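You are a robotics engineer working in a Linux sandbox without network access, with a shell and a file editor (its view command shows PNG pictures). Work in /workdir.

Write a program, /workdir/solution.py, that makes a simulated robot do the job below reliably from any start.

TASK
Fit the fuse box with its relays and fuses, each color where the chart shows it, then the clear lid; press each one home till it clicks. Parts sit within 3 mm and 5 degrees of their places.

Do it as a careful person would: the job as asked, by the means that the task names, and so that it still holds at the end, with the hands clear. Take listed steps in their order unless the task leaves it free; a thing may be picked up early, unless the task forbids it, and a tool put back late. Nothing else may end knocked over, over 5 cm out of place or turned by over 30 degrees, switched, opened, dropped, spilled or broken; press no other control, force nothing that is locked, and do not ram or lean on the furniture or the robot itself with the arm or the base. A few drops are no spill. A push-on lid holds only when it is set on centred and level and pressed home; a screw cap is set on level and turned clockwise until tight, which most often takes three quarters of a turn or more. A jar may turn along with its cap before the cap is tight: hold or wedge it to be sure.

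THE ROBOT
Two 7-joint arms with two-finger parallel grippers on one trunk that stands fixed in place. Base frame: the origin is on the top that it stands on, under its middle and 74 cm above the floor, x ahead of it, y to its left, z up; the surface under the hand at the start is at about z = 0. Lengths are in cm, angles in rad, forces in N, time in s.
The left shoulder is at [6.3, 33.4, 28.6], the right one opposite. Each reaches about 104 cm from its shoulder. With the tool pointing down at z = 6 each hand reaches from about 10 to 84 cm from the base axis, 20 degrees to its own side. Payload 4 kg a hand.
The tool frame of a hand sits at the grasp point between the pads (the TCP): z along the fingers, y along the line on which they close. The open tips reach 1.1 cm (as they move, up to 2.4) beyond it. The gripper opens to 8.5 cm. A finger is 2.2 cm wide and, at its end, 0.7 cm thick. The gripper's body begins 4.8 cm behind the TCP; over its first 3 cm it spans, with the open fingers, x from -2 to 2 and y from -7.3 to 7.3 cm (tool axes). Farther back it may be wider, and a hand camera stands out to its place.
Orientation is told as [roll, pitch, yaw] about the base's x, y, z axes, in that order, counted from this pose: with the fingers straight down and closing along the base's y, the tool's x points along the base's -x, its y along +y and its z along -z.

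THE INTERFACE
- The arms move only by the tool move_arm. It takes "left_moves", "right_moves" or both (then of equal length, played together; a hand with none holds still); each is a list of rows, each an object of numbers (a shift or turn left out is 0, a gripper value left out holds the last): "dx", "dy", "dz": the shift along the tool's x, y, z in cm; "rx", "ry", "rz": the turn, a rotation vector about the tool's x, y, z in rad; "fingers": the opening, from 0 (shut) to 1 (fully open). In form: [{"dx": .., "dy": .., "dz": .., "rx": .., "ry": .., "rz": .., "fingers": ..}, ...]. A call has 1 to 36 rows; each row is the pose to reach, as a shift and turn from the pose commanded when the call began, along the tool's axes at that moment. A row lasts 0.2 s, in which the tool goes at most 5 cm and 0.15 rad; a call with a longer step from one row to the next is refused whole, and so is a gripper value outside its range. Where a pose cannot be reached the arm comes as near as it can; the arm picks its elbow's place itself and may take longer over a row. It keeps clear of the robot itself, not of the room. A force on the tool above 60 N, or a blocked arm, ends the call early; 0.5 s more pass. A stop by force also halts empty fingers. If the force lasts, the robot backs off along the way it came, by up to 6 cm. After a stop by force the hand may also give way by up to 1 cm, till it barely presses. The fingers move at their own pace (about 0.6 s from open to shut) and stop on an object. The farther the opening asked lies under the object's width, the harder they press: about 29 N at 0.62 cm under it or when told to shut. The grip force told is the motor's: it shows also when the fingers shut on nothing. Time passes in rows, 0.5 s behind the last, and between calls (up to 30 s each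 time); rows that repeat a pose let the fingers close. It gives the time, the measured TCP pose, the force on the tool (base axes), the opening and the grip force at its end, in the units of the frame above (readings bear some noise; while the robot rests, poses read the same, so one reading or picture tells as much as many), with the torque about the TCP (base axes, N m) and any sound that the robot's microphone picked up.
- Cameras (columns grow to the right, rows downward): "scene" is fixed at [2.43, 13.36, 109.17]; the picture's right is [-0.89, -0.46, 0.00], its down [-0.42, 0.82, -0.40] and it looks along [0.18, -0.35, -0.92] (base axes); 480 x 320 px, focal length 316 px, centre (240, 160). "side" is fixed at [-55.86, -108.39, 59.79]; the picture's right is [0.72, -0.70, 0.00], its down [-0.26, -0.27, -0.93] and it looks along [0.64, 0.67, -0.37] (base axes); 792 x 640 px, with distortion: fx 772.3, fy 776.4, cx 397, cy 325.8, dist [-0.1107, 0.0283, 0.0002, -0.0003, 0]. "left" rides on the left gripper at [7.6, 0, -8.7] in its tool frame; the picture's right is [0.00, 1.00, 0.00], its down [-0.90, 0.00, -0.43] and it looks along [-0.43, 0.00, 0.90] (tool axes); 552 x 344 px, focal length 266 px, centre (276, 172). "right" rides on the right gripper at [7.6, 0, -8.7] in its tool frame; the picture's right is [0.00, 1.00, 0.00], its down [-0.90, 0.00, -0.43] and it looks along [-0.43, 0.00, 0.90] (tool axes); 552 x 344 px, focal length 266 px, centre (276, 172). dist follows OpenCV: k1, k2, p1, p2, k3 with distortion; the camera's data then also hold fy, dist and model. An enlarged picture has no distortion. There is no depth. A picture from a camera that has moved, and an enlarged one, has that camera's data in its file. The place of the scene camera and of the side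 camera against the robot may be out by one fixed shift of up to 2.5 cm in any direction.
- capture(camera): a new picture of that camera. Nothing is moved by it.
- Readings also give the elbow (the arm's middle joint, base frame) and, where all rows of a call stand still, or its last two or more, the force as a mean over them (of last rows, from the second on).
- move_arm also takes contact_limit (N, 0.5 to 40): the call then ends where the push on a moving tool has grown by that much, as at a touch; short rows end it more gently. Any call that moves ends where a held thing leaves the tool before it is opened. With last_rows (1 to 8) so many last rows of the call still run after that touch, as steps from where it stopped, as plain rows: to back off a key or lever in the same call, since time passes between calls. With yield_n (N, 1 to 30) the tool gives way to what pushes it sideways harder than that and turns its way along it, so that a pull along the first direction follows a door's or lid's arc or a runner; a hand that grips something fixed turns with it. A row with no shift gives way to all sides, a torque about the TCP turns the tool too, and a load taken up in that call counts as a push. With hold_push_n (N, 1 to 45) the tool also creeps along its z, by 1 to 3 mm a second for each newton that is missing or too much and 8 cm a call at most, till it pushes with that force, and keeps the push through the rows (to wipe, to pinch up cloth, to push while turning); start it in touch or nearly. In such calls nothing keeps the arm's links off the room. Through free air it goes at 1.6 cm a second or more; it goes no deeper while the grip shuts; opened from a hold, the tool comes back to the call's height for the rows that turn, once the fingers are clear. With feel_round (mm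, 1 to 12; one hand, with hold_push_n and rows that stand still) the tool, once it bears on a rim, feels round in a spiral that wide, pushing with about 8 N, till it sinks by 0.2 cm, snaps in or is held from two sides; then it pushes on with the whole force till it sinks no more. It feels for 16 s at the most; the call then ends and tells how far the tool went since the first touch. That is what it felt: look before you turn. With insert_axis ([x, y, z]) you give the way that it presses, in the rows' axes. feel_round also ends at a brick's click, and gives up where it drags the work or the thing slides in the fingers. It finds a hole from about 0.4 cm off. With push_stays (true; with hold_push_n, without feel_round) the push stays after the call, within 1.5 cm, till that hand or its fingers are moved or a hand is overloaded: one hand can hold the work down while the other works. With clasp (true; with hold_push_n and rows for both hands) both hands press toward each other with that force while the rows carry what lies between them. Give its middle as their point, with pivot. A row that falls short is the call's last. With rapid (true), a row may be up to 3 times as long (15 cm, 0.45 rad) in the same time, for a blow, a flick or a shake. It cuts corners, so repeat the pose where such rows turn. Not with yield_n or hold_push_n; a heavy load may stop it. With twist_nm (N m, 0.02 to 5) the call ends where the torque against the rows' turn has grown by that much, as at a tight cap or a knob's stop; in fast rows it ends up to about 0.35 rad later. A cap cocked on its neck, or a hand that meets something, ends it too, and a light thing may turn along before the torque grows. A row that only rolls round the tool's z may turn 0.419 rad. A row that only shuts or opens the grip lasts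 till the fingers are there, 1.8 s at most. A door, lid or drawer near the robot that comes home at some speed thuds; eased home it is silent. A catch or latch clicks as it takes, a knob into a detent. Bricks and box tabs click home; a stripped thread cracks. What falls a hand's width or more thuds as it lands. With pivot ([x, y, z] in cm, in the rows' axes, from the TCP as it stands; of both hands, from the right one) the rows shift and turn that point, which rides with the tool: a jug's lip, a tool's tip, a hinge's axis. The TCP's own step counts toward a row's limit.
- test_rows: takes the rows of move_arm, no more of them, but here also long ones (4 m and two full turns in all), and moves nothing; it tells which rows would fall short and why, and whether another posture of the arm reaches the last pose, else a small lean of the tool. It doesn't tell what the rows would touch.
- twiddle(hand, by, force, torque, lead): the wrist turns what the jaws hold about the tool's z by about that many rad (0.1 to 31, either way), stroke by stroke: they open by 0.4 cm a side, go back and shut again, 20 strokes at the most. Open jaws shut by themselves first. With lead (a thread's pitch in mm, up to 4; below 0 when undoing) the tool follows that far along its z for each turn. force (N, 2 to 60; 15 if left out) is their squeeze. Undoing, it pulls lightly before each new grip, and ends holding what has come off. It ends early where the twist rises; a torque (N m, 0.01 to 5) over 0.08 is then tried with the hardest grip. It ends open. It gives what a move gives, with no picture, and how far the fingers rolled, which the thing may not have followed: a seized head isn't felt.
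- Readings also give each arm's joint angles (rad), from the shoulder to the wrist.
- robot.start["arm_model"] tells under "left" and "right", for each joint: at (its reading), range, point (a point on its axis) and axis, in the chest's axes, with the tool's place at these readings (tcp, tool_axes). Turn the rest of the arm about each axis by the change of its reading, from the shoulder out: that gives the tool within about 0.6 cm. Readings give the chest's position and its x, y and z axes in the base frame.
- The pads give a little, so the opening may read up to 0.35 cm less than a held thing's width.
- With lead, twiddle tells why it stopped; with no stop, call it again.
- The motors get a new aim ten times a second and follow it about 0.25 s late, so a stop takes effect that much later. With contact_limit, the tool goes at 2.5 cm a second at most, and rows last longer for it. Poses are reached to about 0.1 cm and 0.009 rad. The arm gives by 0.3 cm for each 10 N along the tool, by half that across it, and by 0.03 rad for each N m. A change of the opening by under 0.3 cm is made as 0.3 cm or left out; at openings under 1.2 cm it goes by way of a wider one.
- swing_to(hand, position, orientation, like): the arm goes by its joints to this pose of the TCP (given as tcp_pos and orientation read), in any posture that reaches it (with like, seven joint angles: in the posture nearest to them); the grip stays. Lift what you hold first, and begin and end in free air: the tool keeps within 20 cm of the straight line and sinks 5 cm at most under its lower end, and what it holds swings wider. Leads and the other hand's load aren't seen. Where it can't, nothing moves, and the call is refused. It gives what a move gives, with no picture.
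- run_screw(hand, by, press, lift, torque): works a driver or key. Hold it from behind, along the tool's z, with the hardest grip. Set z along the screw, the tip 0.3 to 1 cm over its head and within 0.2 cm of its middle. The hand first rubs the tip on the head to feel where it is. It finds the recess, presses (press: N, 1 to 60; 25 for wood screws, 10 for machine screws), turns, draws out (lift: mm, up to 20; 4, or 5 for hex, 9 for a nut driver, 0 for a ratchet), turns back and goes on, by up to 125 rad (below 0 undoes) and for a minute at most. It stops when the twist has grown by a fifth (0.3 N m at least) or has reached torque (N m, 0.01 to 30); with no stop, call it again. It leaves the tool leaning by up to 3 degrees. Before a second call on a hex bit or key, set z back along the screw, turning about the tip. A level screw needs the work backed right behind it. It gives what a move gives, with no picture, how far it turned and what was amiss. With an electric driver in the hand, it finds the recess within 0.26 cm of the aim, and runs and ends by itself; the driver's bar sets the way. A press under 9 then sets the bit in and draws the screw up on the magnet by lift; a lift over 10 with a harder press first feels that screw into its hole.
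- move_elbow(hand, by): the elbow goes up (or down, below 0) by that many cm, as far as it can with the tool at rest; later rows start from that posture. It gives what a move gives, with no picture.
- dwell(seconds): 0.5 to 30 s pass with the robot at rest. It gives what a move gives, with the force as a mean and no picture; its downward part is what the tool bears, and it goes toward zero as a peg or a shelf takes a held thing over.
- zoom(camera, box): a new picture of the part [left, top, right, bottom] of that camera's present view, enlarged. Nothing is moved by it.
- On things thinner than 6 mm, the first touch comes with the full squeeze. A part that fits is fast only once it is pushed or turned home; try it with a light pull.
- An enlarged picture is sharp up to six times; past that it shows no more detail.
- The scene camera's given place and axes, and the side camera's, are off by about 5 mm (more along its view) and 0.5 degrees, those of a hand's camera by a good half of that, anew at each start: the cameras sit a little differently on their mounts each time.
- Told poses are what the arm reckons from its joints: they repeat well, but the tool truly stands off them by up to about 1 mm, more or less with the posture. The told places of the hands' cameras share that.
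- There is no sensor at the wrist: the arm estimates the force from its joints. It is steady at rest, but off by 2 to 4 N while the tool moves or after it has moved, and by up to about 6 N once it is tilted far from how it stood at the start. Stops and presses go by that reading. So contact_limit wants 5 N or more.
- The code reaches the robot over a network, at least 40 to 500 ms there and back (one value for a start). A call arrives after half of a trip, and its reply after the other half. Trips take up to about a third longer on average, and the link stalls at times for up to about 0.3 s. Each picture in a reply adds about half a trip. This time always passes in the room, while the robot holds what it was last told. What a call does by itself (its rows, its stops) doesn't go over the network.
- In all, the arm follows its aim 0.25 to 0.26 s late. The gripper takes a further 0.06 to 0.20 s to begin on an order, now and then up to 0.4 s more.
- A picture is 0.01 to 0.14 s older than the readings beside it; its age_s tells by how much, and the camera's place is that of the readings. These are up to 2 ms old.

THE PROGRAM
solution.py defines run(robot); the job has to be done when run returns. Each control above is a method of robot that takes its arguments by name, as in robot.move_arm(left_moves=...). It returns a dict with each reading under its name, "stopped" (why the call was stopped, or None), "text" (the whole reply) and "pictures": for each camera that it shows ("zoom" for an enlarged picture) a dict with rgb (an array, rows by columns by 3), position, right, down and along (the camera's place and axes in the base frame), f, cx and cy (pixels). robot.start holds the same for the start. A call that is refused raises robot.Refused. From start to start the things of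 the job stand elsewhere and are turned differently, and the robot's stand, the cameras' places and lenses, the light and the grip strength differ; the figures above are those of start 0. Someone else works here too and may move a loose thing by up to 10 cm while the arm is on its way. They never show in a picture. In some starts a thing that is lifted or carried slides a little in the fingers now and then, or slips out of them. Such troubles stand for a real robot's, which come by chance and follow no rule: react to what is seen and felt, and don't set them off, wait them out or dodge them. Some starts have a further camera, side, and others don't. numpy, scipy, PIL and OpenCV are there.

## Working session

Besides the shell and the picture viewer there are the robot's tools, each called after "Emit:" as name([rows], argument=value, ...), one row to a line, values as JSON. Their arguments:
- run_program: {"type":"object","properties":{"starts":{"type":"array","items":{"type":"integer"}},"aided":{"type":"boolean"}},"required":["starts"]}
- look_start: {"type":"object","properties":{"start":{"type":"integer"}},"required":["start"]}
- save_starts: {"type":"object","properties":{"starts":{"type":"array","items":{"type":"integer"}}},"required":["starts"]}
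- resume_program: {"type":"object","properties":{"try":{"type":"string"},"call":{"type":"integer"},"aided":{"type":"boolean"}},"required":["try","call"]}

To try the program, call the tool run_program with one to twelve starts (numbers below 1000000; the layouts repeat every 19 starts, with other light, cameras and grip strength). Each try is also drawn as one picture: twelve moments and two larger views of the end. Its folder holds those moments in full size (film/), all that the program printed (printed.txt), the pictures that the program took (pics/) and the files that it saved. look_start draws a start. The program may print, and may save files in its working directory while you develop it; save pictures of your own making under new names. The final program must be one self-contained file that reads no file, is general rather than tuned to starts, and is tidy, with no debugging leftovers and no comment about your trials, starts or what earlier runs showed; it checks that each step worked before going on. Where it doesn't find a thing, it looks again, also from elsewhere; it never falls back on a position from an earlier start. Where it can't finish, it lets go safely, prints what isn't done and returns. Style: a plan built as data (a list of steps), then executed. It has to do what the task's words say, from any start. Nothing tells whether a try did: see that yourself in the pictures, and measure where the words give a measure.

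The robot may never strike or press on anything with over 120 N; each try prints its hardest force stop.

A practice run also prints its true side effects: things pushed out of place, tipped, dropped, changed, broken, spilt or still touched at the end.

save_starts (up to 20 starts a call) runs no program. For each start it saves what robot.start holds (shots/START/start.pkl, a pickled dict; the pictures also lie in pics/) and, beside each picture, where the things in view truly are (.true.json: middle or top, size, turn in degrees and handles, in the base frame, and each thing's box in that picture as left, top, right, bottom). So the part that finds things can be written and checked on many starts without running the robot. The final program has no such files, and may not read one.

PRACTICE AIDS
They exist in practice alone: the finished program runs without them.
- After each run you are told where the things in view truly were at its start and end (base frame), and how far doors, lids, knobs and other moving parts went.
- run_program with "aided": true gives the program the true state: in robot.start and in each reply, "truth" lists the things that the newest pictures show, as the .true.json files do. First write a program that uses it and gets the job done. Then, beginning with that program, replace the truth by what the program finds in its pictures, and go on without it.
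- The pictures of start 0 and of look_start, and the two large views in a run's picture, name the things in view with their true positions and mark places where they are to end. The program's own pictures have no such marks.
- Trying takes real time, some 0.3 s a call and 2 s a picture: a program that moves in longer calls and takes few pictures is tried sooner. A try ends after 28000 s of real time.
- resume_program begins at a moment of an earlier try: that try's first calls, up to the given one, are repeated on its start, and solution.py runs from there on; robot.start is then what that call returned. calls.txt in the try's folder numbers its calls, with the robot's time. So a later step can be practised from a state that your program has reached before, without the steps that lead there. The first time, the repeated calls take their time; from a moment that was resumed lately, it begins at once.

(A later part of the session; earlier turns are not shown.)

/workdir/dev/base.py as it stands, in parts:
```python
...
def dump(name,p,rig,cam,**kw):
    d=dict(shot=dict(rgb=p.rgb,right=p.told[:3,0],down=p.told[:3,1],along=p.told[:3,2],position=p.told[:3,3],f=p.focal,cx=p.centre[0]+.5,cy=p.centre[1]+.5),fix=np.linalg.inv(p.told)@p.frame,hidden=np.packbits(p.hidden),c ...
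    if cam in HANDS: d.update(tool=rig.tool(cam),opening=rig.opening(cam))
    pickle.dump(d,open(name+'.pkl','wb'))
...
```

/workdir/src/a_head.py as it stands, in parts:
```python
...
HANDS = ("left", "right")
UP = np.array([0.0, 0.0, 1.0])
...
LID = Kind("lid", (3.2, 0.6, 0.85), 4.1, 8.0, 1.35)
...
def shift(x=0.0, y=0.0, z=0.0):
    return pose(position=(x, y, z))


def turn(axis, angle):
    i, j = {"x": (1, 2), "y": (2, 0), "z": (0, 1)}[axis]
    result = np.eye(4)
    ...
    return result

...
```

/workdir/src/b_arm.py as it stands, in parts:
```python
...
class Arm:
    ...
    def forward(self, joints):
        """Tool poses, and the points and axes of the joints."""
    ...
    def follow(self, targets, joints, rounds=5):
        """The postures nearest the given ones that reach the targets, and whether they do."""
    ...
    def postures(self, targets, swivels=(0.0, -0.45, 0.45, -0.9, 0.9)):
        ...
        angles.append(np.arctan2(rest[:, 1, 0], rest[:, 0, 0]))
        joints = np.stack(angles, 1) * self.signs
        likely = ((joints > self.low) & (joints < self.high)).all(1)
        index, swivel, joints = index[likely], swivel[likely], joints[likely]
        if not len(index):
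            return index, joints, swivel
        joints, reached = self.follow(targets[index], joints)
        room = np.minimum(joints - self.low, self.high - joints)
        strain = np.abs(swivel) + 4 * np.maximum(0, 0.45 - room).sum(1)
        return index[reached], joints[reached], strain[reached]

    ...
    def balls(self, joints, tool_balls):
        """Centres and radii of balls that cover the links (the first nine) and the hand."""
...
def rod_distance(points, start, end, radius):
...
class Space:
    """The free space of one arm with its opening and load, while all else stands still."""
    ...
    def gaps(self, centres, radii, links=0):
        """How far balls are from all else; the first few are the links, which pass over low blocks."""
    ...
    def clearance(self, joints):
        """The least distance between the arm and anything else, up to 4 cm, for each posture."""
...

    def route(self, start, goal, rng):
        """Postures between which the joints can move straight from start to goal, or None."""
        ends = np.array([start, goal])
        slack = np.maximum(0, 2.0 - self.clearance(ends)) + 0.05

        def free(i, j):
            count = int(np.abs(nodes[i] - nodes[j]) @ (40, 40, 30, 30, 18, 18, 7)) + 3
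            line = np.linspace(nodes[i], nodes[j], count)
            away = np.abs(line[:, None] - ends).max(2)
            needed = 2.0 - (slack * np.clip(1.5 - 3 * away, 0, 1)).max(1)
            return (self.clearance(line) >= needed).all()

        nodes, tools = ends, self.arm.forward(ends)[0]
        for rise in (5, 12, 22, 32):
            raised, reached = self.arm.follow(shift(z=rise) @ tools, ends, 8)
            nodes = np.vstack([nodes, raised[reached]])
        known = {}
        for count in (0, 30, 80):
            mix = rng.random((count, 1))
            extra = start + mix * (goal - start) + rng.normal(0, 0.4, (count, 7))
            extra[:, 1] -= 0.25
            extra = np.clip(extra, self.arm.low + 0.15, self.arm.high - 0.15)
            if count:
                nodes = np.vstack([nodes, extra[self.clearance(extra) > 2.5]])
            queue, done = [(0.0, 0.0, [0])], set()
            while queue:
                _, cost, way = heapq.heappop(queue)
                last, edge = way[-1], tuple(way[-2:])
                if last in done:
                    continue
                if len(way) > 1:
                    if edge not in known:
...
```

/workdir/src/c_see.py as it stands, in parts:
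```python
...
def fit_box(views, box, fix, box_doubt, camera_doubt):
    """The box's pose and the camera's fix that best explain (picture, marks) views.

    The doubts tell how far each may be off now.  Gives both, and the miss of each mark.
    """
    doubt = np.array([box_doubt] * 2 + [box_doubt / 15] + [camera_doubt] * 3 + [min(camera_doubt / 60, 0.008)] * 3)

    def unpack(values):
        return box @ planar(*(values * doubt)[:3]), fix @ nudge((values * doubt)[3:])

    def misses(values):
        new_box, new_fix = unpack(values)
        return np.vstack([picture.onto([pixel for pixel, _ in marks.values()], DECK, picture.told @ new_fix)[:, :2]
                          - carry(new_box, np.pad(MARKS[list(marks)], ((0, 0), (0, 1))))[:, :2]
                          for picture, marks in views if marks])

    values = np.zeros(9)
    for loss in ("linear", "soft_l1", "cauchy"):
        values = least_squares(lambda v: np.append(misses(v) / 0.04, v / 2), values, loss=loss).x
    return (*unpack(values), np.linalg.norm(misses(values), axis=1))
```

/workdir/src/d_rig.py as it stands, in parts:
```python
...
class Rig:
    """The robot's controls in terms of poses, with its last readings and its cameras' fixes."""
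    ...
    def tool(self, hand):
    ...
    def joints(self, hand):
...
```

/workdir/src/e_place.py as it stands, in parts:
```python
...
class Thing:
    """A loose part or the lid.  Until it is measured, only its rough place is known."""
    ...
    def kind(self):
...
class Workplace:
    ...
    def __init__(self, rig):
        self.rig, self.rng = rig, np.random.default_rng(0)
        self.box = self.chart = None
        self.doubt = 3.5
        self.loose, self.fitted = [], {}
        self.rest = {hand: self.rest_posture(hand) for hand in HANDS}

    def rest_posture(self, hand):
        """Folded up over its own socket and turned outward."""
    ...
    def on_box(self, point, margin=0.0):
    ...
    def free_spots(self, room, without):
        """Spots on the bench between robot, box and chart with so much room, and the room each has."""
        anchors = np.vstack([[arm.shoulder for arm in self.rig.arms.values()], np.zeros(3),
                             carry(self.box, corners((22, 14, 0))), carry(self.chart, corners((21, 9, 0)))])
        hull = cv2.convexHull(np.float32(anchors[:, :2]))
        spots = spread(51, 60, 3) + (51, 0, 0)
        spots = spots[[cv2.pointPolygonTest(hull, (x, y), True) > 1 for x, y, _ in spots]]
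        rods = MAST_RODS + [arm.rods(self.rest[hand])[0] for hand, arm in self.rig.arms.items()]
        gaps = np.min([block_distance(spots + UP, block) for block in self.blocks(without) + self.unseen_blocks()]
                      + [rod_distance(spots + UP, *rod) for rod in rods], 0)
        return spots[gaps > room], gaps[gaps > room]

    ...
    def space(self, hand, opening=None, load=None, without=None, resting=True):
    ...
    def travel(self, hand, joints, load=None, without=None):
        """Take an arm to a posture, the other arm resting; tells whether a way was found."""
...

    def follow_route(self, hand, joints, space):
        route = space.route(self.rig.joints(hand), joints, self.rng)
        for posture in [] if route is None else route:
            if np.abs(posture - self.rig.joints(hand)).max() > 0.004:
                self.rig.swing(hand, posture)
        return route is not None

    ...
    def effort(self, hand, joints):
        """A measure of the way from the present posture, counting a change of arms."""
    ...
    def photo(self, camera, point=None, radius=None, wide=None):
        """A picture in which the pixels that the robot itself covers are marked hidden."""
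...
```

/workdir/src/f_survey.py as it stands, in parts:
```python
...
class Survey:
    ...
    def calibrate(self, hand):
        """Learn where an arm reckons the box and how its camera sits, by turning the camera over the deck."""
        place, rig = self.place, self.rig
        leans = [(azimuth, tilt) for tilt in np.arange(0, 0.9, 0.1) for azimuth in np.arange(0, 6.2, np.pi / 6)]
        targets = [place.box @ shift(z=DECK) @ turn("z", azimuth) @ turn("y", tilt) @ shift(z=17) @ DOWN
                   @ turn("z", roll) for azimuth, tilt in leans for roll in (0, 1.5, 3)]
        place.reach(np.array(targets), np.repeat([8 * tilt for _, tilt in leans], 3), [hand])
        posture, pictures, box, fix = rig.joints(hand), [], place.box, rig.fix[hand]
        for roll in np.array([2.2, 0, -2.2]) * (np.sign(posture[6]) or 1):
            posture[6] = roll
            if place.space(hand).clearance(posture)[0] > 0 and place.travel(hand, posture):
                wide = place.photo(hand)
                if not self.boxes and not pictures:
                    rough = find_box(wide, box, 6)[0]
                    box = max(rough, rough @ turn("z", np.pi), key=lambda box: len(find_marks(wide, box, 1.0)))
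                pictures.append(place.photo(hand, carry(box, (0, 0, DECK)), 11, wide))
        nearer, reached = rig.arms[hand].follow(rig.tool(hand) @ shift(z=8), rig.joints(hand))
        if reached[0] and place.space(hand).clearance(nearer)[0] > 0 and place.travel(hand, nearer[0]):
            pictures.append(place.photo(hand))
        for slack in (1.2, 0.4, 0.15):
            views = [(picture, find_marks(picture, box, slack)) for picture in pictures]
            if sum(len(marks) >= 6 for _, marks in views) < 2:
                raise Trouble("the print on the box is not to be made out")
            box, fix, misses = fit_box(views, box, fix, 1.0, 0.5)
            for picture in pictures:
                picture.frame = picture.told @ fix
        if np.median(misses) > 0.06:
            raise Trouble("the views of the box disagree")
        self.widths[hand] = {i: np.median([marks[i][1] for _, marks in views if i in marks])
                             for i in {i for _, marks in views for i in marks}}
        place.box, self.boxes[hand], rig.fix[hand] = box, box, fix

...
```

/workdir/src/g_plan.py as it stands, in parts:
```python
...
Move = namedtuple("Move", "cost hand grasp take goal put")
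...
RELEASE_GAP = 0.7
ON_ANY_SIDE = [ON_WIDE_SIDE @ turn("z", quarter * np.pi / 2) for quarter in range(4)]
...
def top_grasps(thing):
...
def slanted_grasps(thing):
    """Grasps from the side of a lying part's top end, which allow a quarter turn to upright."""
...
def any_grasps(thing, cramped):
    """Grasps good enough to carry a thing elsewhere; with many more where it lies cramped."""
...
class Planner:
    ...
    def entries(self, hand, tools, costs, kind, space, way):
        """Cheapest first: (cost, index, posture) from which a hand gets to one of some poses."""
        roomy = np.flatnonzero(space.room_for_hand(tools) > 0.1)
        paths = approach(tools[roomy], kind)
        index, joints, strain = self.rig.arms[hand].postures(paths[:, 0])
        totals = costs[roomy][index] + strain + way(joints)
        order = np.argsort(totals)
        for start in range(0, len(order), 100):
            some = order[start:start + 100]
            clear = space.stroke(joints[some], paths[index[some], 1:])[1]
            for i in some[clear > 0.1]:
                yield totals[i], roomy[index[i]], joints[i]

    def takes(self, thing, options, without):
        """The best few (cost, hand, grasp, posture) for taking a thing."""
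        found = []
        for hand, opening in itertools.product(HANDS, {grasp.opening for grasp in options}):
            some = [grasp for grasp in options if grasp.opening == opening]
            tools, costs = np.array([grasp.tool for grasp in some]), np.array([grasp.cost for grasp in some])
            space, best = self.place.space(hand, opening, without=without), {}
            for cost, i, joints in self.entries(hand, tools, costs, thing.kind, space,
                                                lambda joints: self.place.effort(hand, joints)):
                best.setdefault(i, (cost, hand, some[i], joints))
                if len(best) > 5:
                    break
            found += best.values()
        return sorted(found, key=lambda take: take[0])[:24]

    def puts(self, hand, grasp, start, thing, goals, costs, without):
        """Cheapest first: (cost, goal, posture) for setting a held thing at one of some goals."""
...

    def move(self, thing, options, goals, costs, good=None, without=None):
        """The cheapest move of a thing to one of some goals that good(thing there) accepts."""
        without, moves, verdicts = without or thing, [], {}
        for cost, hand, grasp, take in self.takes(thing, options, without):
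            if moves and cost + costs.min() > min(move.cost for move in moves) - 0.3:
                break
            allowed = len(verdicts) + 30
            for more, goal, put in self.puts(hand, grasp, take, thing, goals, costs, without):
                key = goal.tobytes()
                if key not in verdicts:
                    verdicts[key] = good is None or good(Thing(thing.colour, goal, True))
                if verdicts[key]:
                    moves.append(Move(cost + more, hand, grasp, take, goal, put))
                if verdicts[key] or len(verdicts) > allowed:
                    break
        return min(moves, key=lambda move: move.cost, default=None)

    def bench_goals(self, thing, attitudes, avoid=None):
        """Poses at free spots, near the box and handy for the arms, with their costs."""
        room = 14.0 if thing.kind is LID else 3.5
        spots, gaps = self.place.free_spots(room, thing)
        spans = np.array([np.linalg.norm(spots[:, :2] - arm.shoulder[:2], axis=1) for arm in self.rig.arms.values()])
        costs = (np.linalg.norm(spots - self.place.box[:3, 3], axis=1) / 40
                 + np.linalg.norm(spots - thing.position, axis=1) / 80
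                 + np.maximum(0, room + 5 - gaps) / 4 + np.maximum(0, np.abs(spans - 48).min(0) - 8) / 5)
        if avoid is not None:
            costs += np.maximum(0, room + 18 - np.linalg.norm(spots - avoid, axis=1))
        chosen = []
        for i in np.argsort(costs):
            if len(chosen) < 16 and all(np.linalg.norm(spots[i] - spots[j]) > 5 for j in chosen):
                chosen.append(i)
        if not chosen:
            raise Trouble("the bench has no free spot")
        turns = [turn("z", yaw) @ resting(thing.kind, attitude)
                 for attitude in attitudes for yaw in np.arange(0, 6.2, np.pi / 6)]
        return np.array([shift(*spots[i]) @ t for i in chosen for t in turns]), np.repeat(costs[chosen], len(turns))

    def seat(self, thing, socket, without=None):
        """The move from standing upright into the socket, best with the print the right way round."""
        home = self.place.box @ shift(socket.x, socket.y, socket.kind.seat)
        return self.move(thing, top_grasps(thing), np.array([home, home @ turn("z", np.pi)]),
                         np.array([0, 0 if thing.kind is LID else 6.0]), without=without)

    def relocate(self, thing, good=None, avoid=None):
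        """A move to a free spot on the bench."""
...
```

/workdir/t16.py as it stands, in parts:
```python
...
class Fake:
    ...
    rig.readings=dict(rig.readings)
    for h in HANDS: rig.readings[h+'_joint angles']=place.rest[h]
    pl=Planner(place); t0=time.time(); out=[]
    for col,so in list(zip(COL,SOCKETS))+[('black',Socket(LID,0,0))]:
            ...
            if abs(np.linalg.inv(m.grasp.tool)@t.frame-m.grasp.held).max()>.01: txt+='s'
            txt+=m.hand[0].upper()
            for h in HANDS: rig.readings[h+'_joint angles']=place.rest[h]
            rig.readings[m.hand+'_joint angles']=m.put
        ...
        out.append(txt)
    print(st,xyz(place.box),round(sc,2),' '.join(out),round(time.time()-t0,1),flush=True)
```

```bash
cd /workdir && python3 - <<'E'
s=open('src/e_place.py').read()
s=s.replace("+ [rod_distance(spots + UP, *rod) for rod in rods], 0)","+ [rod_distance(spots + UP, *rod) - 7 for rod in rods], 0)")
open('src/e_place.py','w').write(s)
s=open('src/c_see.py').read()
s=s.replace("[min(camera_doubt / 60, 0.008)] * 3","[min(camera_doubt / 100, 0.005)] * 3")
open('src/c_see.py','w').write(s)
s=open('src/f_survey.py').read()
s=s.replace("fit_box(views, box, fix, 1.0, 0.5)","fit_box(views, box, np.eye(4), 1.0, 0.25)").replace("posture, pictures, box, fix = rig.joints(hand), [], place.box, rig.fix[hand]","posture, pictures, box = rig.joints(hand), [], place.box")
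s=s.replace('''        nearer, reached = rig.arms[hand].follow(rig.tool(hand) @ shift(z=8), rig.joints(hand))
        if reached[0] and place.space(hand).clearance(nearer)[0] > 0 and place.travel(hand, nearer[0]):
            pictures.append(place.photo(hand))
''','''        for aside in (-5, 5):
            nearer, reached = rig.arms[hand].follow(tool @ shift(-2, aside, 8), posture)
            if reached[0] and place.space(hand).clearance(nearer)[0] > 0 and place.travel(hand, nearer[0]):
                pictures.append(place.photo(hand))
''').replace('''        for aside in''','''        tool = rig.arms[hand].forward(posture)[0][0]
        for aside in''')
open('src/f_survey.py','w').write(s)
s=open('t16.py').read()
s=s.replace('''            for h in HANDS: rig.readings[h+'_joint angles']=place.rest[h]
            rig.readings[m.hand''','''            t1=time.time(); j0=rig.joints(m.hand)
            for nm,a,b,sp in (('a',j0,m.take,place.space(m.hand,m.grasp.opening)),('b',m.take,m.put,place.space(m.hand,m.grasp.width,(t.kind,m.grasp.held),t))):
                r=sp.route(a,b,place.rng)
                if r is None: txt+='!'+nm; pickle.dump((st,m.hand,a,b,sp.rods,sp.blocks,sp.low_blocks,sp.tool_balls),open(f'dev/rf_{st}_{len(out)}_{n}{nm}.pkl','wb'))
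                else: LEN.append((len(r),np.abs(np.diff(np.vstack([a,r]),axis=0)).max(1).sum(),time.time()-t1))
            for h in HANDS: rig.readings[h+'_joint angles']=place.rest[h]
            rig.readings[m.hand''').replace("COL=[","LEN=[]\nCOL=[").replace("round(time.time()-t0,1),","round(time.time()-t0,1),np.mean(LEN,0),")
open('t16.py','w').write(s)
E
cat > both.sh <<'E'
(python3 t16.py 0 1 2 3 4 5 6 7 8 > o1.txt 2>&1 &) ; python3 t16.py 9 10 11 12 13 14 15 16 17 18 > o2.txt 2>&1; while pgrep -f t16.py >/dev/null; do sleep 2; done; cat o1.txt o2.txt | cut -d']' -f2-
E
export OMP_NUM_THREADS=1; bash both.sh
```

```text
 0.91 RR!a!bR LRR RLR RLR LR RR!a!bR LLR RRL LLR RLR LL!a!bR RL LL!bL LL!a!bR R 32.7 [1.219 1.884 0.06 ]
 0.9 RLR LL!bR LR RLR RR RR RLR RLR LL!a!bR RR RR RLR RR!a!bR RL L 33.2 [1.289 2.054 0.143]
 0.92 RRR R!a!bRR RLR RLL LR RLR RL!a!bR RRR RRR RRRR RLR RR sRRR LL!bR LR 40.0 [1.26  1.894 0.111]
 0.83 RLL LRR LL LLL RR RR RR RR!a!bR RLL LLL LLL RR RRR RR RR 14.3 [1.249 1.837 0.096]
 0.56 LL LL RLL LLL RRR RR RLR RR RRR LR RLR RR!bR RR RR L 14.3 [1.245 1.828 0.091]
 0.89 LL LLL RLL LLL LL LL LL LL LL LRR LRR RR RLL green:missing RR 10.1 [1.259 1.818 0.085]
 0.84 RRR R!a!bL!a!bL RRR RRR LL!bL LL!a!bL sLL!a!bL LL RL RR!a!bR RL LL!a!bL LLL LLL L 37.4 [1.254 1.781 0.08 ]
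 0.91 LRR RRR LL LLR RR RR RRR RR RLL RR RR RRR RRL LLL L 12.6 [1.27  1.781 0.08 ]
 0.87 LLR RLL LLL LLL LR RR RR!bR LL LRR RR LL LL LL LL LL 12.7 [1.264 1.79  0.076]
 0.83 LLL LL LLL LLL LLL LL LL LL LLL LL LL LL LLL LRR RR 10.7 [1.176 1.762 0.044]
 0.84 LLL LL LLL LRR RRR LL LLL LL LLL RLL LLL LLL RR R!aR RR 18.9 [1.238 1.71  0.094]
 0.8 LLL LLL LLL LLL LRR RRR RLL LRR RR RLL LRR LL RLL RRR LL 15.4 [1.217 1.711 0.079]
 0.88 RLL LL LLL LLL RR RR RR LRR RR RRR RLL RRR RR RR RR 8.7 [1.207 1.703 0.07 ]
 0.85 R!a!bR RRR LR RLR RR RLR LRR RRR LR LR R!bR RR RR RRR R 29.6 [1.231 1.752 0.081]
 0.81 LLL LLL LLL LL LL LL LL LL LLL LRR RLL LLL LL RR LL 13.5 [1.244 1.746 0.077]
 0.86 RRL RR!a!bR LLL LRL LRR RLL LRR LL LL LLR RR LR RRR RRR L 18.1 [1.234 1.739 0.073]
 0.86 RLR RR RLL L!a!bR LLL LLL RR LRR RLL LR RLR RRR LL LRL L 19.9 [1.24  1.75  0.069]
 0.87 RR!a!bL LRL LL LLL LL LRL RRR RR RRR RR RL LL LL RL L 17.4 [1.238 1.754 0.07 ]
 0.88 LL LL RR!a!bR LL LRR RRR RLL LLL LLL LLL LLL LL LRR RR L 13.5 [1.235 1.744 0.069]
```

```bash
cd /workdir && cat > t21.py <<'E'
from t16 import *
for f in sorted(glob.glob('dev/rf_*.pkl'))[:60:4]:
    st,h,a,b,rods,blocks,low,tb=pickle.load(open(f,'rb'))
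    rig=Rig(Fake(st)); sp=Space(rig.arms[h],rods,blocks,low,tb)
    ends=np.array([a,b]); tools=sp.arm.forward(ends)[0]
    out=[]
    for rise in (0,2,5,12,22):
        r,ok=sp.arm.follow(shift(z=rise)@tools,ends,8); out.append(np.where(ok,sp.clearance(r),-9))
    k=int(f[-5]=='a'); c,rad=sp.arm.balls(ends[k],tb); g=sp.gaps(c,rad,8)[0]
    print(f[7:-4],h[0],np.array(out).T[k],ends[k].round(2),tools[k][:3,3].round(),'ball',g.argmin(),g.min().round(1))
E
python3 t21.py
```

```text
0_0_1a r [ 1.261  0.819 -0.026 -2.032 -4.727] [ 2.32  1.24  0.97  1.36 -0.1   1.42 -2.04] [11. 10.  9.] ball 3 1.3
0_12_1b l [ 1.237  1.114  0.564 -9.    -9.   ] [ 1.64  1.12 -0.5   1.04  0.83  1.74  0.44] [  7. -18.  10.] ball 19 1.2
0_5_1b r [ 2.456  3.106  2.997  0.695 -2.599] [ 2.58  1.2   1.    1.7   0.02  0.9  -1.88] [10. 12.  8.] ball 29 2.5
13_10_0b r [ 4.  4.  4. -9. -9.] [ 2.89  0.84  0.62  2.1  -0.11  1.14 -2.59] [ -2. -19.   9.] ball 39 6.6
16_3_0b l [ 4.     4.     4.     2.086 -1.018] [ 2.52  1.18  1.    1.42 -0.09  1.17 -1.83] [  4. -16.  10.] ball 30 5.7
18_2_1b r [ 0.848  0.357 -0.358 -9.    -9.   ] [ 1.67  1.16 -0.5   0.97  0.86  1.82 -2.68] [ 6. 18. 11.] ball 18 0.8
1_8_1a l [4.    4.    4.    4.    1.354] [ 2.6   1.19  1.    1.47 -0.09  1.12 -1.83] [  2. -15.   9.] ball 20 5.6
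2_1_0b r [ 0.261  0.261  0.219 -1.155 -1.23 ] [ 1.62  1.35 -0.93  0.9   1.89  1.41 -1.85] [ 1. 45. 10.] ball 29 0.3
3_7_1b r [ 1.786  1.794  0.922 -9.    -9.   ] [ 1.64  1.24 -0.48  1.03  0.96  1.88 -2.72] [11. 16.  8.] ball 2 1.8
6_1_0a r [ 0.742  1.453  1.426  0.228 -2.84 ] [ 2.71  1.12  1.05  1.83 -0.04  0.78 -1.76] [ 7. 11. 10.] ball 30 0.7
6_4_1b l [ 4.  4.  4.  4. -9.] [ 0.88  1.09  0.    1.13 -0.63  1.57  2.48] [ 22. -15.   9.] ball 30 4.9
6_6_1b l [ 4.     4.     4.     2.507 -0.638] [ 2.57  1.17  1.01  1.53 -0.09  1.05 -1.8 ] [  5. -15.   9.] ball 19 5.6
```

```bash
cd /workdir && rm dev/rf_*; python3 - <<'E'
s=open('src/b_arm.py').read()
s=s.replace("strain = np.abs(swivel) + 4 *","strain = 2 * swivel ** 2 + 4 *")
s=s.replace('''    def route(self, start, goal, rng):
        """Postures between which the joints can move straight from start to goal, or None."""''','''    def route(self, start, goal, familiar, rng):
        """Postures between which the joints can move straight from start to goal, or None.

        It tries the way above the ends first, then familiar postures, then random ones.
        """''')
s=s.replace('''            if count:
                nodes = np.vstack([nodes, extra[self.clearance(extra) > 2.5]])''','''            if count:
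                nodes = np.vstack([nodes, extra[self.clearance(extra) > 2.5], familiar[:99 * (count < 50)]])''')
s=s.replace("for count in (0, 30, 80):","for count in (0, 20, 70):")
s=s.replace('''                nodes = np.vstack([nodes, extra[self.clearance(extra) > 2.5], familiar[:99 * (count < 50)]])''','''                nodes, familiar = np.vstack([nodes, familiar, extra[self.clearance(extra) > 2.5]]), np.empty((0, 7))''')
open('src/b_arm.py','w').write(s)
s=open('src/e_place.py').read()
s=s.replace('''        self.rest = {hand: self.rest_posture(hand) for hand in HANDS}
''','''        self.rest = {hand: self.rest_posture(hand) for hand in HANDS}
        self.trail = {hand: [] for hand in HANDS}
''')
s=s.replace('''    def follow_route(self, hand, joints, space):
        route = space.route(self.rig.joints(hand), joints, self.rng)
        for posture in [] if route is None else route:
            if np.abs(posture - self.rig.joints(hand)).max() > 0.004:
''','''    def route(self, hand, start, goal, space):
        return space.route(start, goal, np.array(self.trail[hand][-10:] + [self.rest[hand]]), self.rng)

    def follow_route(self, hand, joints, space):
        route = self.route(hand, self.rig.joints(hand), joints, space)
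        for posture in [] if route is None else route:
            if np.abs(posture - self.rig.joints(hand)).max() > 0.004:
                self.trail[hand].append(self.rig.joints(hand))
''')
open('src/e_place.py','w').write(s)
s=open('src/g_plan.py').read()
s=s.replace('''            for i in some[clear > 0.1]:
                yield totals[i], roomy[index[i]], joints[i]
''','''            totals[some] += 0.6 * np.maximum(0, 3.5 - space.clearance(joints[some]))
            for i in sorted(some[clear > 0.1], key=totals.item):
                yield totals[i], roomy[index[i]], joints[i]
''')
a=s.index('    def move(self'); b=s.index('    def bench_goals')
s=s[:a]+'''    def passable(self, thing, move):
        """Whether the arm finds its way to the thing, and with it to the goal."""
        place, hand = self.place, move.hand
        empty = place.space(hand, move.grasp.opening)
        laden = place.space(hand, move.grasp.width, (thing.kind, move.grasp.held), thing)
        return (place.route(hand, self.rig.joints(hand), move.take, empty) is not None
                and place.route(hand, move.take, move.put, laden) is not None)

    def move(self, thing, options, goals, costs, good=None, without=None):
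        """The cheapest move of a thing to one of some goals that good(thing there) accepts.

        With without, the thing is only thought of, in the stead of that one, and ways are not checked.
        """
        best, verdicts = None, {}
        for cost, hand, grasp, take in self.takes(thing, options, without or thing):
            if best and cost + costs.min() > best.cost - 0.3:
                break
            allowed = len(verdicts) + 30
            for more, goal, put in self.puts(hand, grasp, take, thing, goals, costs, without or thing):
                key, move = goal.tobytes(), Move(cost + more, hand, grasp, take, goal, put)
                if (best and move.cost > best.cost) or len(verdicts) > allowed:
                    break
                if key not in verdicts:
                    verdicts[key] = good is None or good(Thing(thing.colour, goal, True))
                if verdicts[key]:
                    best = move if without or self.passable(thing, move) else best
                    break
        return best

'''+s[b:]
open('src/g_plan.py','w').write(s)
s=open('t16.py').read().replace("sp.route(a,b,place.rng)","place.route(m.hand,a,b,sp)"); open('t16.py','w').write(s)
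E
export OMP_NUM_THREADS=1; bash both.sh
```

```text
 0.91 RR!aR LRR RLR RLR LR RRR LLR RRR RRR RLR LLLL RR RRR RRR R 31.3 [1.205 1.847 0.069]
 0.9 RLR LLLL LR RLR RR R!bR RRR RRR LLR RR RR RLR RRR RL L 28.7 [1.272 1.879 0.075]
 0.92 RRR LRR RLR RLL LR RLR RRRR RLR RRR RRRR RLR RR sRRR LLR LR 50.1 [1.236 1.784 0.066]
 0.83 RLL LRR LL LLL RR RR RR RRRR RLL LLL LLL RR RRR RR RR 21.0 [1.225 1.757 0.062]
 0.56 LL LL RRR LLL RRR RR RLR RR RRR LR RLR RRR RR RR L 17.7 [1.222 1.771 0.06 ]
 0.89 LL LLL RLL LLL LL LL LL LL LL LRR LRR RR RLL green:missing RR 13.5 [1.228 1.785 0.058]
 0.84 RRR sRRR RRR RRR LLL LLLL LLLL LR RL RRL LLL LLL LLLL LLL L 57.0 [1.23  1.715 0.065]
 0.91 LRR RRR LL LLR RR RR RRR RR RLL RR RR LRR RRL LLL L 14.8 [1.24  1.727 0.064]
 0.87 LLR RLL LLL LLL LR RR sRRR LL LRR RR LL LL LL LL LL 11.3 [1.235 1.735 0.062]
 0.83 LLL LL LLL LLL LLL LL LL LL LLL LL LL LL LLL LRR RR 11.3 [1.176 1.865 0.038]
 0.84 LLL LL LLL LRR RRR LL LLL LL LLL RLL LLL LLL RR RRR RR 34.3 [1.175 1.752 0.041]
 0.8 LLL LLL LLL LLL LRR RRR RLL LRR RR RLL LRR LL RLL RRR LL 14.0 [1.172 1.738 0.04 ]
 0.88 RLL LL LLL LLL RR RR RR LRR RR RRR RLL RRR RR RR RR 11.3 [1.17  1.722 0.039]
 0.85 L!aR RRR LR RLR RR RLR LRR RLL LR LR RR RR RR RLL L 36.5 [1.184 1.752 0.062]
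 0.81 LLL LLL LLL LL LL LL LL LL LLL LRR RLL LLL LL RR LL 12.5 [1.202 1.751 0.06 ]
 0.86 RRL RRRR LLL LRL LRR RLL LRR LL LL LLR RR LR RRR RRR L 46.6 [1.194 1.728 0.056]
 0.86 RLR RR RLL LLR LLL LLL RR RLL RLL LR RLR RRR LL LRL L 43.7 [1.199 1.733 0.055]
 0.87 RRRR RRR LL LLLL LL LLL RRL RR RRR RR RL LL LL RR L 102.1 [1.194 1.688 0.053]
 0.88 LL LL RRRR LL LRR RRR RLL LLL LLL LLL LLL LL LRR RR L 23.6 [1.192 1.671 0.052]
```

```bash
cd /workdir && rm -f dev/rf_*; python3 - <<'E'
s=open('src/b_arm.py').read()
s=s.replace('''        strain = 2 * swivel ** 2 + 4 * np.maximum(0, 0.45 - room).sum(1)
''','''        x, y, _ = self.forward(joints)[1][:, 3].T
        by_mast = np.maximum(0, 16 - x) * np.clip((26 - y * np.sign(self.shoulder[1])) / 10, 0, 1)
        strain = 2 * swivel ** 2 + 4 * np.maximum(0, 0.45 - room).sum(1) + 0.3 * by_mast
''')
open('src/b_arm.py','w').write(s)
s=open('src/g_plan.py').read()
a=s.index('    def takes(self'); 
s=s[:a]+'''    def takes(self, thing, options, without, hands):
        """The best few (cost, hand, grasp, posture) for taking a thing."""
        found = []
        for hand, opening in itertools.product(hands, {grasp.opening for grasp in options}):
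            some = [grasp for grasp in options if grasp.opening == opening]
            tools, costs = np.array([grasp.tool for grasp in some]), np.array([grasp.cost for grasp in some])
            space, best = self.place.space(hand, opening, without=without), {}
            for cost, i, joints in self.entries(hand, tools, costs, thing.kind, space,
                                                lambda joints: self.place.effort(hand, joints) * (thing is without)):
                best.setdefault(i, (cost, hand, some[i], joints))
                if len(best) > 5:
                    break
            found += best.values()
        return sorted(found, key=lambda take: take[0])[:24]

    def puts(self, hand, grasp, start, thing, goals, costs, without):
        """Cheapest first: (cost, goal, posture) for setting a held thing at one of some goals."""
        tools = goals @ np.linalg.inv(grasp.held)
        load = None if self.place.on_box(goals[0, :3, 3]) else (thing.kind, grasp.held)
        space = self.place.space(hand, grasp.width + RELEASE_GAP, load, without)
        for cost, i, joints in self.entries(hand, tools, costs, thing.kind, space,
                                            lambda joints: 0.4 * np.abs(joints - start).max(1)):
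            yield cost, goals[i], joints

    def passable(self, thing, move):
        """Whether the arm finds its way to the thing, and with it to the goal."""
        place, hand = self.place, move.hand
        empty = place.space(hand, move.grasp.opening)
        laden = place.space(hand, move.grasp.width, (thing.kind, move.grasp.held), thing)
        return (place.route(hand, self.rig.joints(hand), move.take, empty) is not None
                and place.route(hand, move.take, move.put, laden) is not None)

    def move(self, thing, options, goals, costs, sequel=None):
        """The cheapest move of a thing to one of some goals, or None.

        sequel(thing there, hand) tells what the move after it would cost that hand.
        """
        best, sequels = None, {}
        for cost, hand, grasp, take in self.takes(thing, options, thing, HANDS):
            if best and cost + costs.min() > best.cost - 0.4:
                break
            found, allowed = best, len(sequels) + 24
            for more, goal, put in self.puts(hand, grasp, take, thing, goals, costs, thing):
                if (found and cost + more > found.cost - 0.3) or len(sequels) > allowed:
                    break
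                key = goal.tobytes()
                if key not in sequels:
                    sequels[key] = {h: sequel(Thing(thing.colour, goal, True), h) if sequel else 0 for h in HANDS}
                after = min(max(0, later - 0.8) + 0.8 * (h != hand) for h, later in sequels[key].items())
                if cost + more + after < (found.cost if found else np.inf):
                    found = Move(cost + more + after, hand, grasp, take, goal, put)
            if found is not best and self.passable(thing, found):
                best = found
        return best

'''+s[s.index('    def bench_goals'):s.index('    def seat(self')]+'''    def relocate(self, thing, sequel=None, avoid=None):
        """A move to a free spot on the bench."""
        goals = self.bench_goals(thing, [np.eye(4)] if thing.upright else ON_ANY_SIDE, avoid)
        return (self.move(thing, any_grasps(thing, False), *goals, sequel)
                or self.move(thing, any_grasps(thing, True), *goals, sequel))

    def next_move(self, thing, socket):
        """The next move of a thing on its way to its socket, or None."""
        home = self.place.box @ shift(socket.x, socket.y, socket.kind.seat)
        homes, flips = np.array([home, home @ turn("z", np.pi)]), np.array([0, 0 if thing.kind is LID else 6.0])

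        def seating(there, hand):
            return min((cost + next(self.puts(hand, grasp, take, there, homes, flips, thing), [np.inf])[0] - 0.4
                        for cost, _, grasp, take in self.takes(there, top_grasps(there), thing, [hand])), default=np.inf)

        def standing(there, hand):
            return min((take[0] for take in self.takes(there, slanted_grasps(there), thing, [hand])), default=np.inf)

        move = None
        if thing.upright:
            move = self.move(thing, top_grasps(thing), homes, flips)
        elif abs(thing.frame[2, 2]) < 0.5:
            move = self.move(thing, slanted_grasps(thing), *self.bench_goals(thing, [np.eye(4)]), seating)
        return move or self.relocate(thing, seating if thing.upright else standing)
'''
open('src/g_plan.py','w').write(s)
s=open('t16.py').read().replace("            txt+=m.hand[0].upper()\n","            txt+=m.hand[0].upper()+(str(int(m.cost)) if m.cost>6 else '')\n"); open('t16.py','w').write(s)
E
export OMP_NUM_THREADS=1; bash both.sh
```

```text
 0.91 RRR LLL LLL LLL LL LLL LLL RRR RRR RRR RRR RR RRR RRR R 19.5 [1.22  1.653 0.044]
 0.9 RRR L6LR LR R6LR RR R6R RRR RRR L6LL RR RR RLR RRR R6L L 27.2 [1.25  1.915 0.051]
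 0.92 RRR L6LR RRR RRR L6R RRR LLR RRR RRR RRRR RRR RR sRRR LRR LR 63.8 [1.227 1.86  0.05 ]
 0.83 RRL LLL LL LLL RR RR RR RRR RRR RLL LLL RR RRR RR R6R 16.7 [1.211 1.855 0.049]
 0.56 LL LL RRR LLL LLR RR RRR RR RRR LR RRR RRR RR RR L 18.4 [1.203 1.846 0.047]
 0.89 LL LLL RRR LLL LL LL LL LL LL LRR LLL RR RLL green:missing LL 14.3 [1.207 1.862 0.046]
 0.84 RRR sRRR RRR RRR LLL LRR sL6LL LL RL RRR LL LLL LLL LLL L 30.6 [1.217 1.851 0.049]
 0.91 RRR RRR LL R10RR RR RR RRR RR RRL RR RR LLL LLL LLL L 15.8 [1.225 1.837 0.049]
 0.87 LLL LLL LLL LLL LL RR RRR LL LLL RR L6L LL LL LL LL 19.1 [1.219 1.84  0.049]
 0.83 LLL LL LLL LLL LLL LL LL L9L LLL LL LL LL LLL LLL L7L 14.3 [1.203 1.745 0.042]
 0.84 LLL LL LLL LRL LLL LL LLL LL LLL LLL LLL LLL RR L14L RR 21.2 [1.184 1.797 0.052]
 0.8 LLL LLL LLL LLL LLL LLL LLL LLL LL LLL LLL LL RRR RRR L6L 19.8 [1.195 1.789 0.049]
 0.88 LLL LL LLL LLL R6R RR RR LRR RR RRR RLL RRR RR RR RR 16.0 [1.187 1.805 0.047]
 0.85 L13L LLL LR RRR RR RRR LLL LLL LL LR R6!bR RR RR RRR R 42.3 [1.214 1.818 0.083]
 0.81 LLL LLL LLL LL LL LL LL LL LLL LLL LLL LLL LL RR L6L 18.4 [1.212 1.801 0.079]
 0.86 RRR RRR LLL LLL LLR RLL LLL LL LL LLR RR LR RRR RRR L 29.0 [1.207 1.78  0.074]
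 0.86 RRR RR RRR L9L LLL LLL RR LLL R7LL LL LLL LLL LL LLL L 21.2 [1.222 1.801 0.075]
 0.87 RRR RRR LL LLL LL LLL RRR RR RRR RR RR L6L LL RR L 15.3 [1.223 1.777 0.072]
 0.88 LL LL RRR LL LLL LRR RRR RRR RRR RRR RRR LL LLL RR L 14.6 [1.216 1.762 0.068]
```

```bash
cd /workdir && ls && wc -l src/*.py dev/*.py
```

```text
both.sh
dev
ld.py
m.py
mk
mont.py
o1.txt
o2.txt
ov.py
ov.txt
pics
pk.py
runs
shots
solution.py
src
start0
t1.py
t10.py
t11.py
t12.py
t13.py
t14.py
t15.py
t16.py
t17.py
t18.py
t19.py
t2.py
t20.py
t21.py
t3.py
t4.py
t5.py
t6.py
t7.py
t8.py
t9.py
u.py
  113 src/a_head.py
  249 src/b_arm.py
  231 src/c_see.py
  219 src/c_tparts.py
   98 src/d_rig.py
  191 src/e_place.py
  197 src/f_survey.py
  185 src/g_plan.py
   76 src/h_work.py
   36 dev/base.py
   51 dev/collect.py
   15 dev/e1.py
   23 dev/e2.py
   35 dev/e3.py
   58 dev/exp1.py
   26 dev/kin.py
   39 dev/x.py
 1842 total
```

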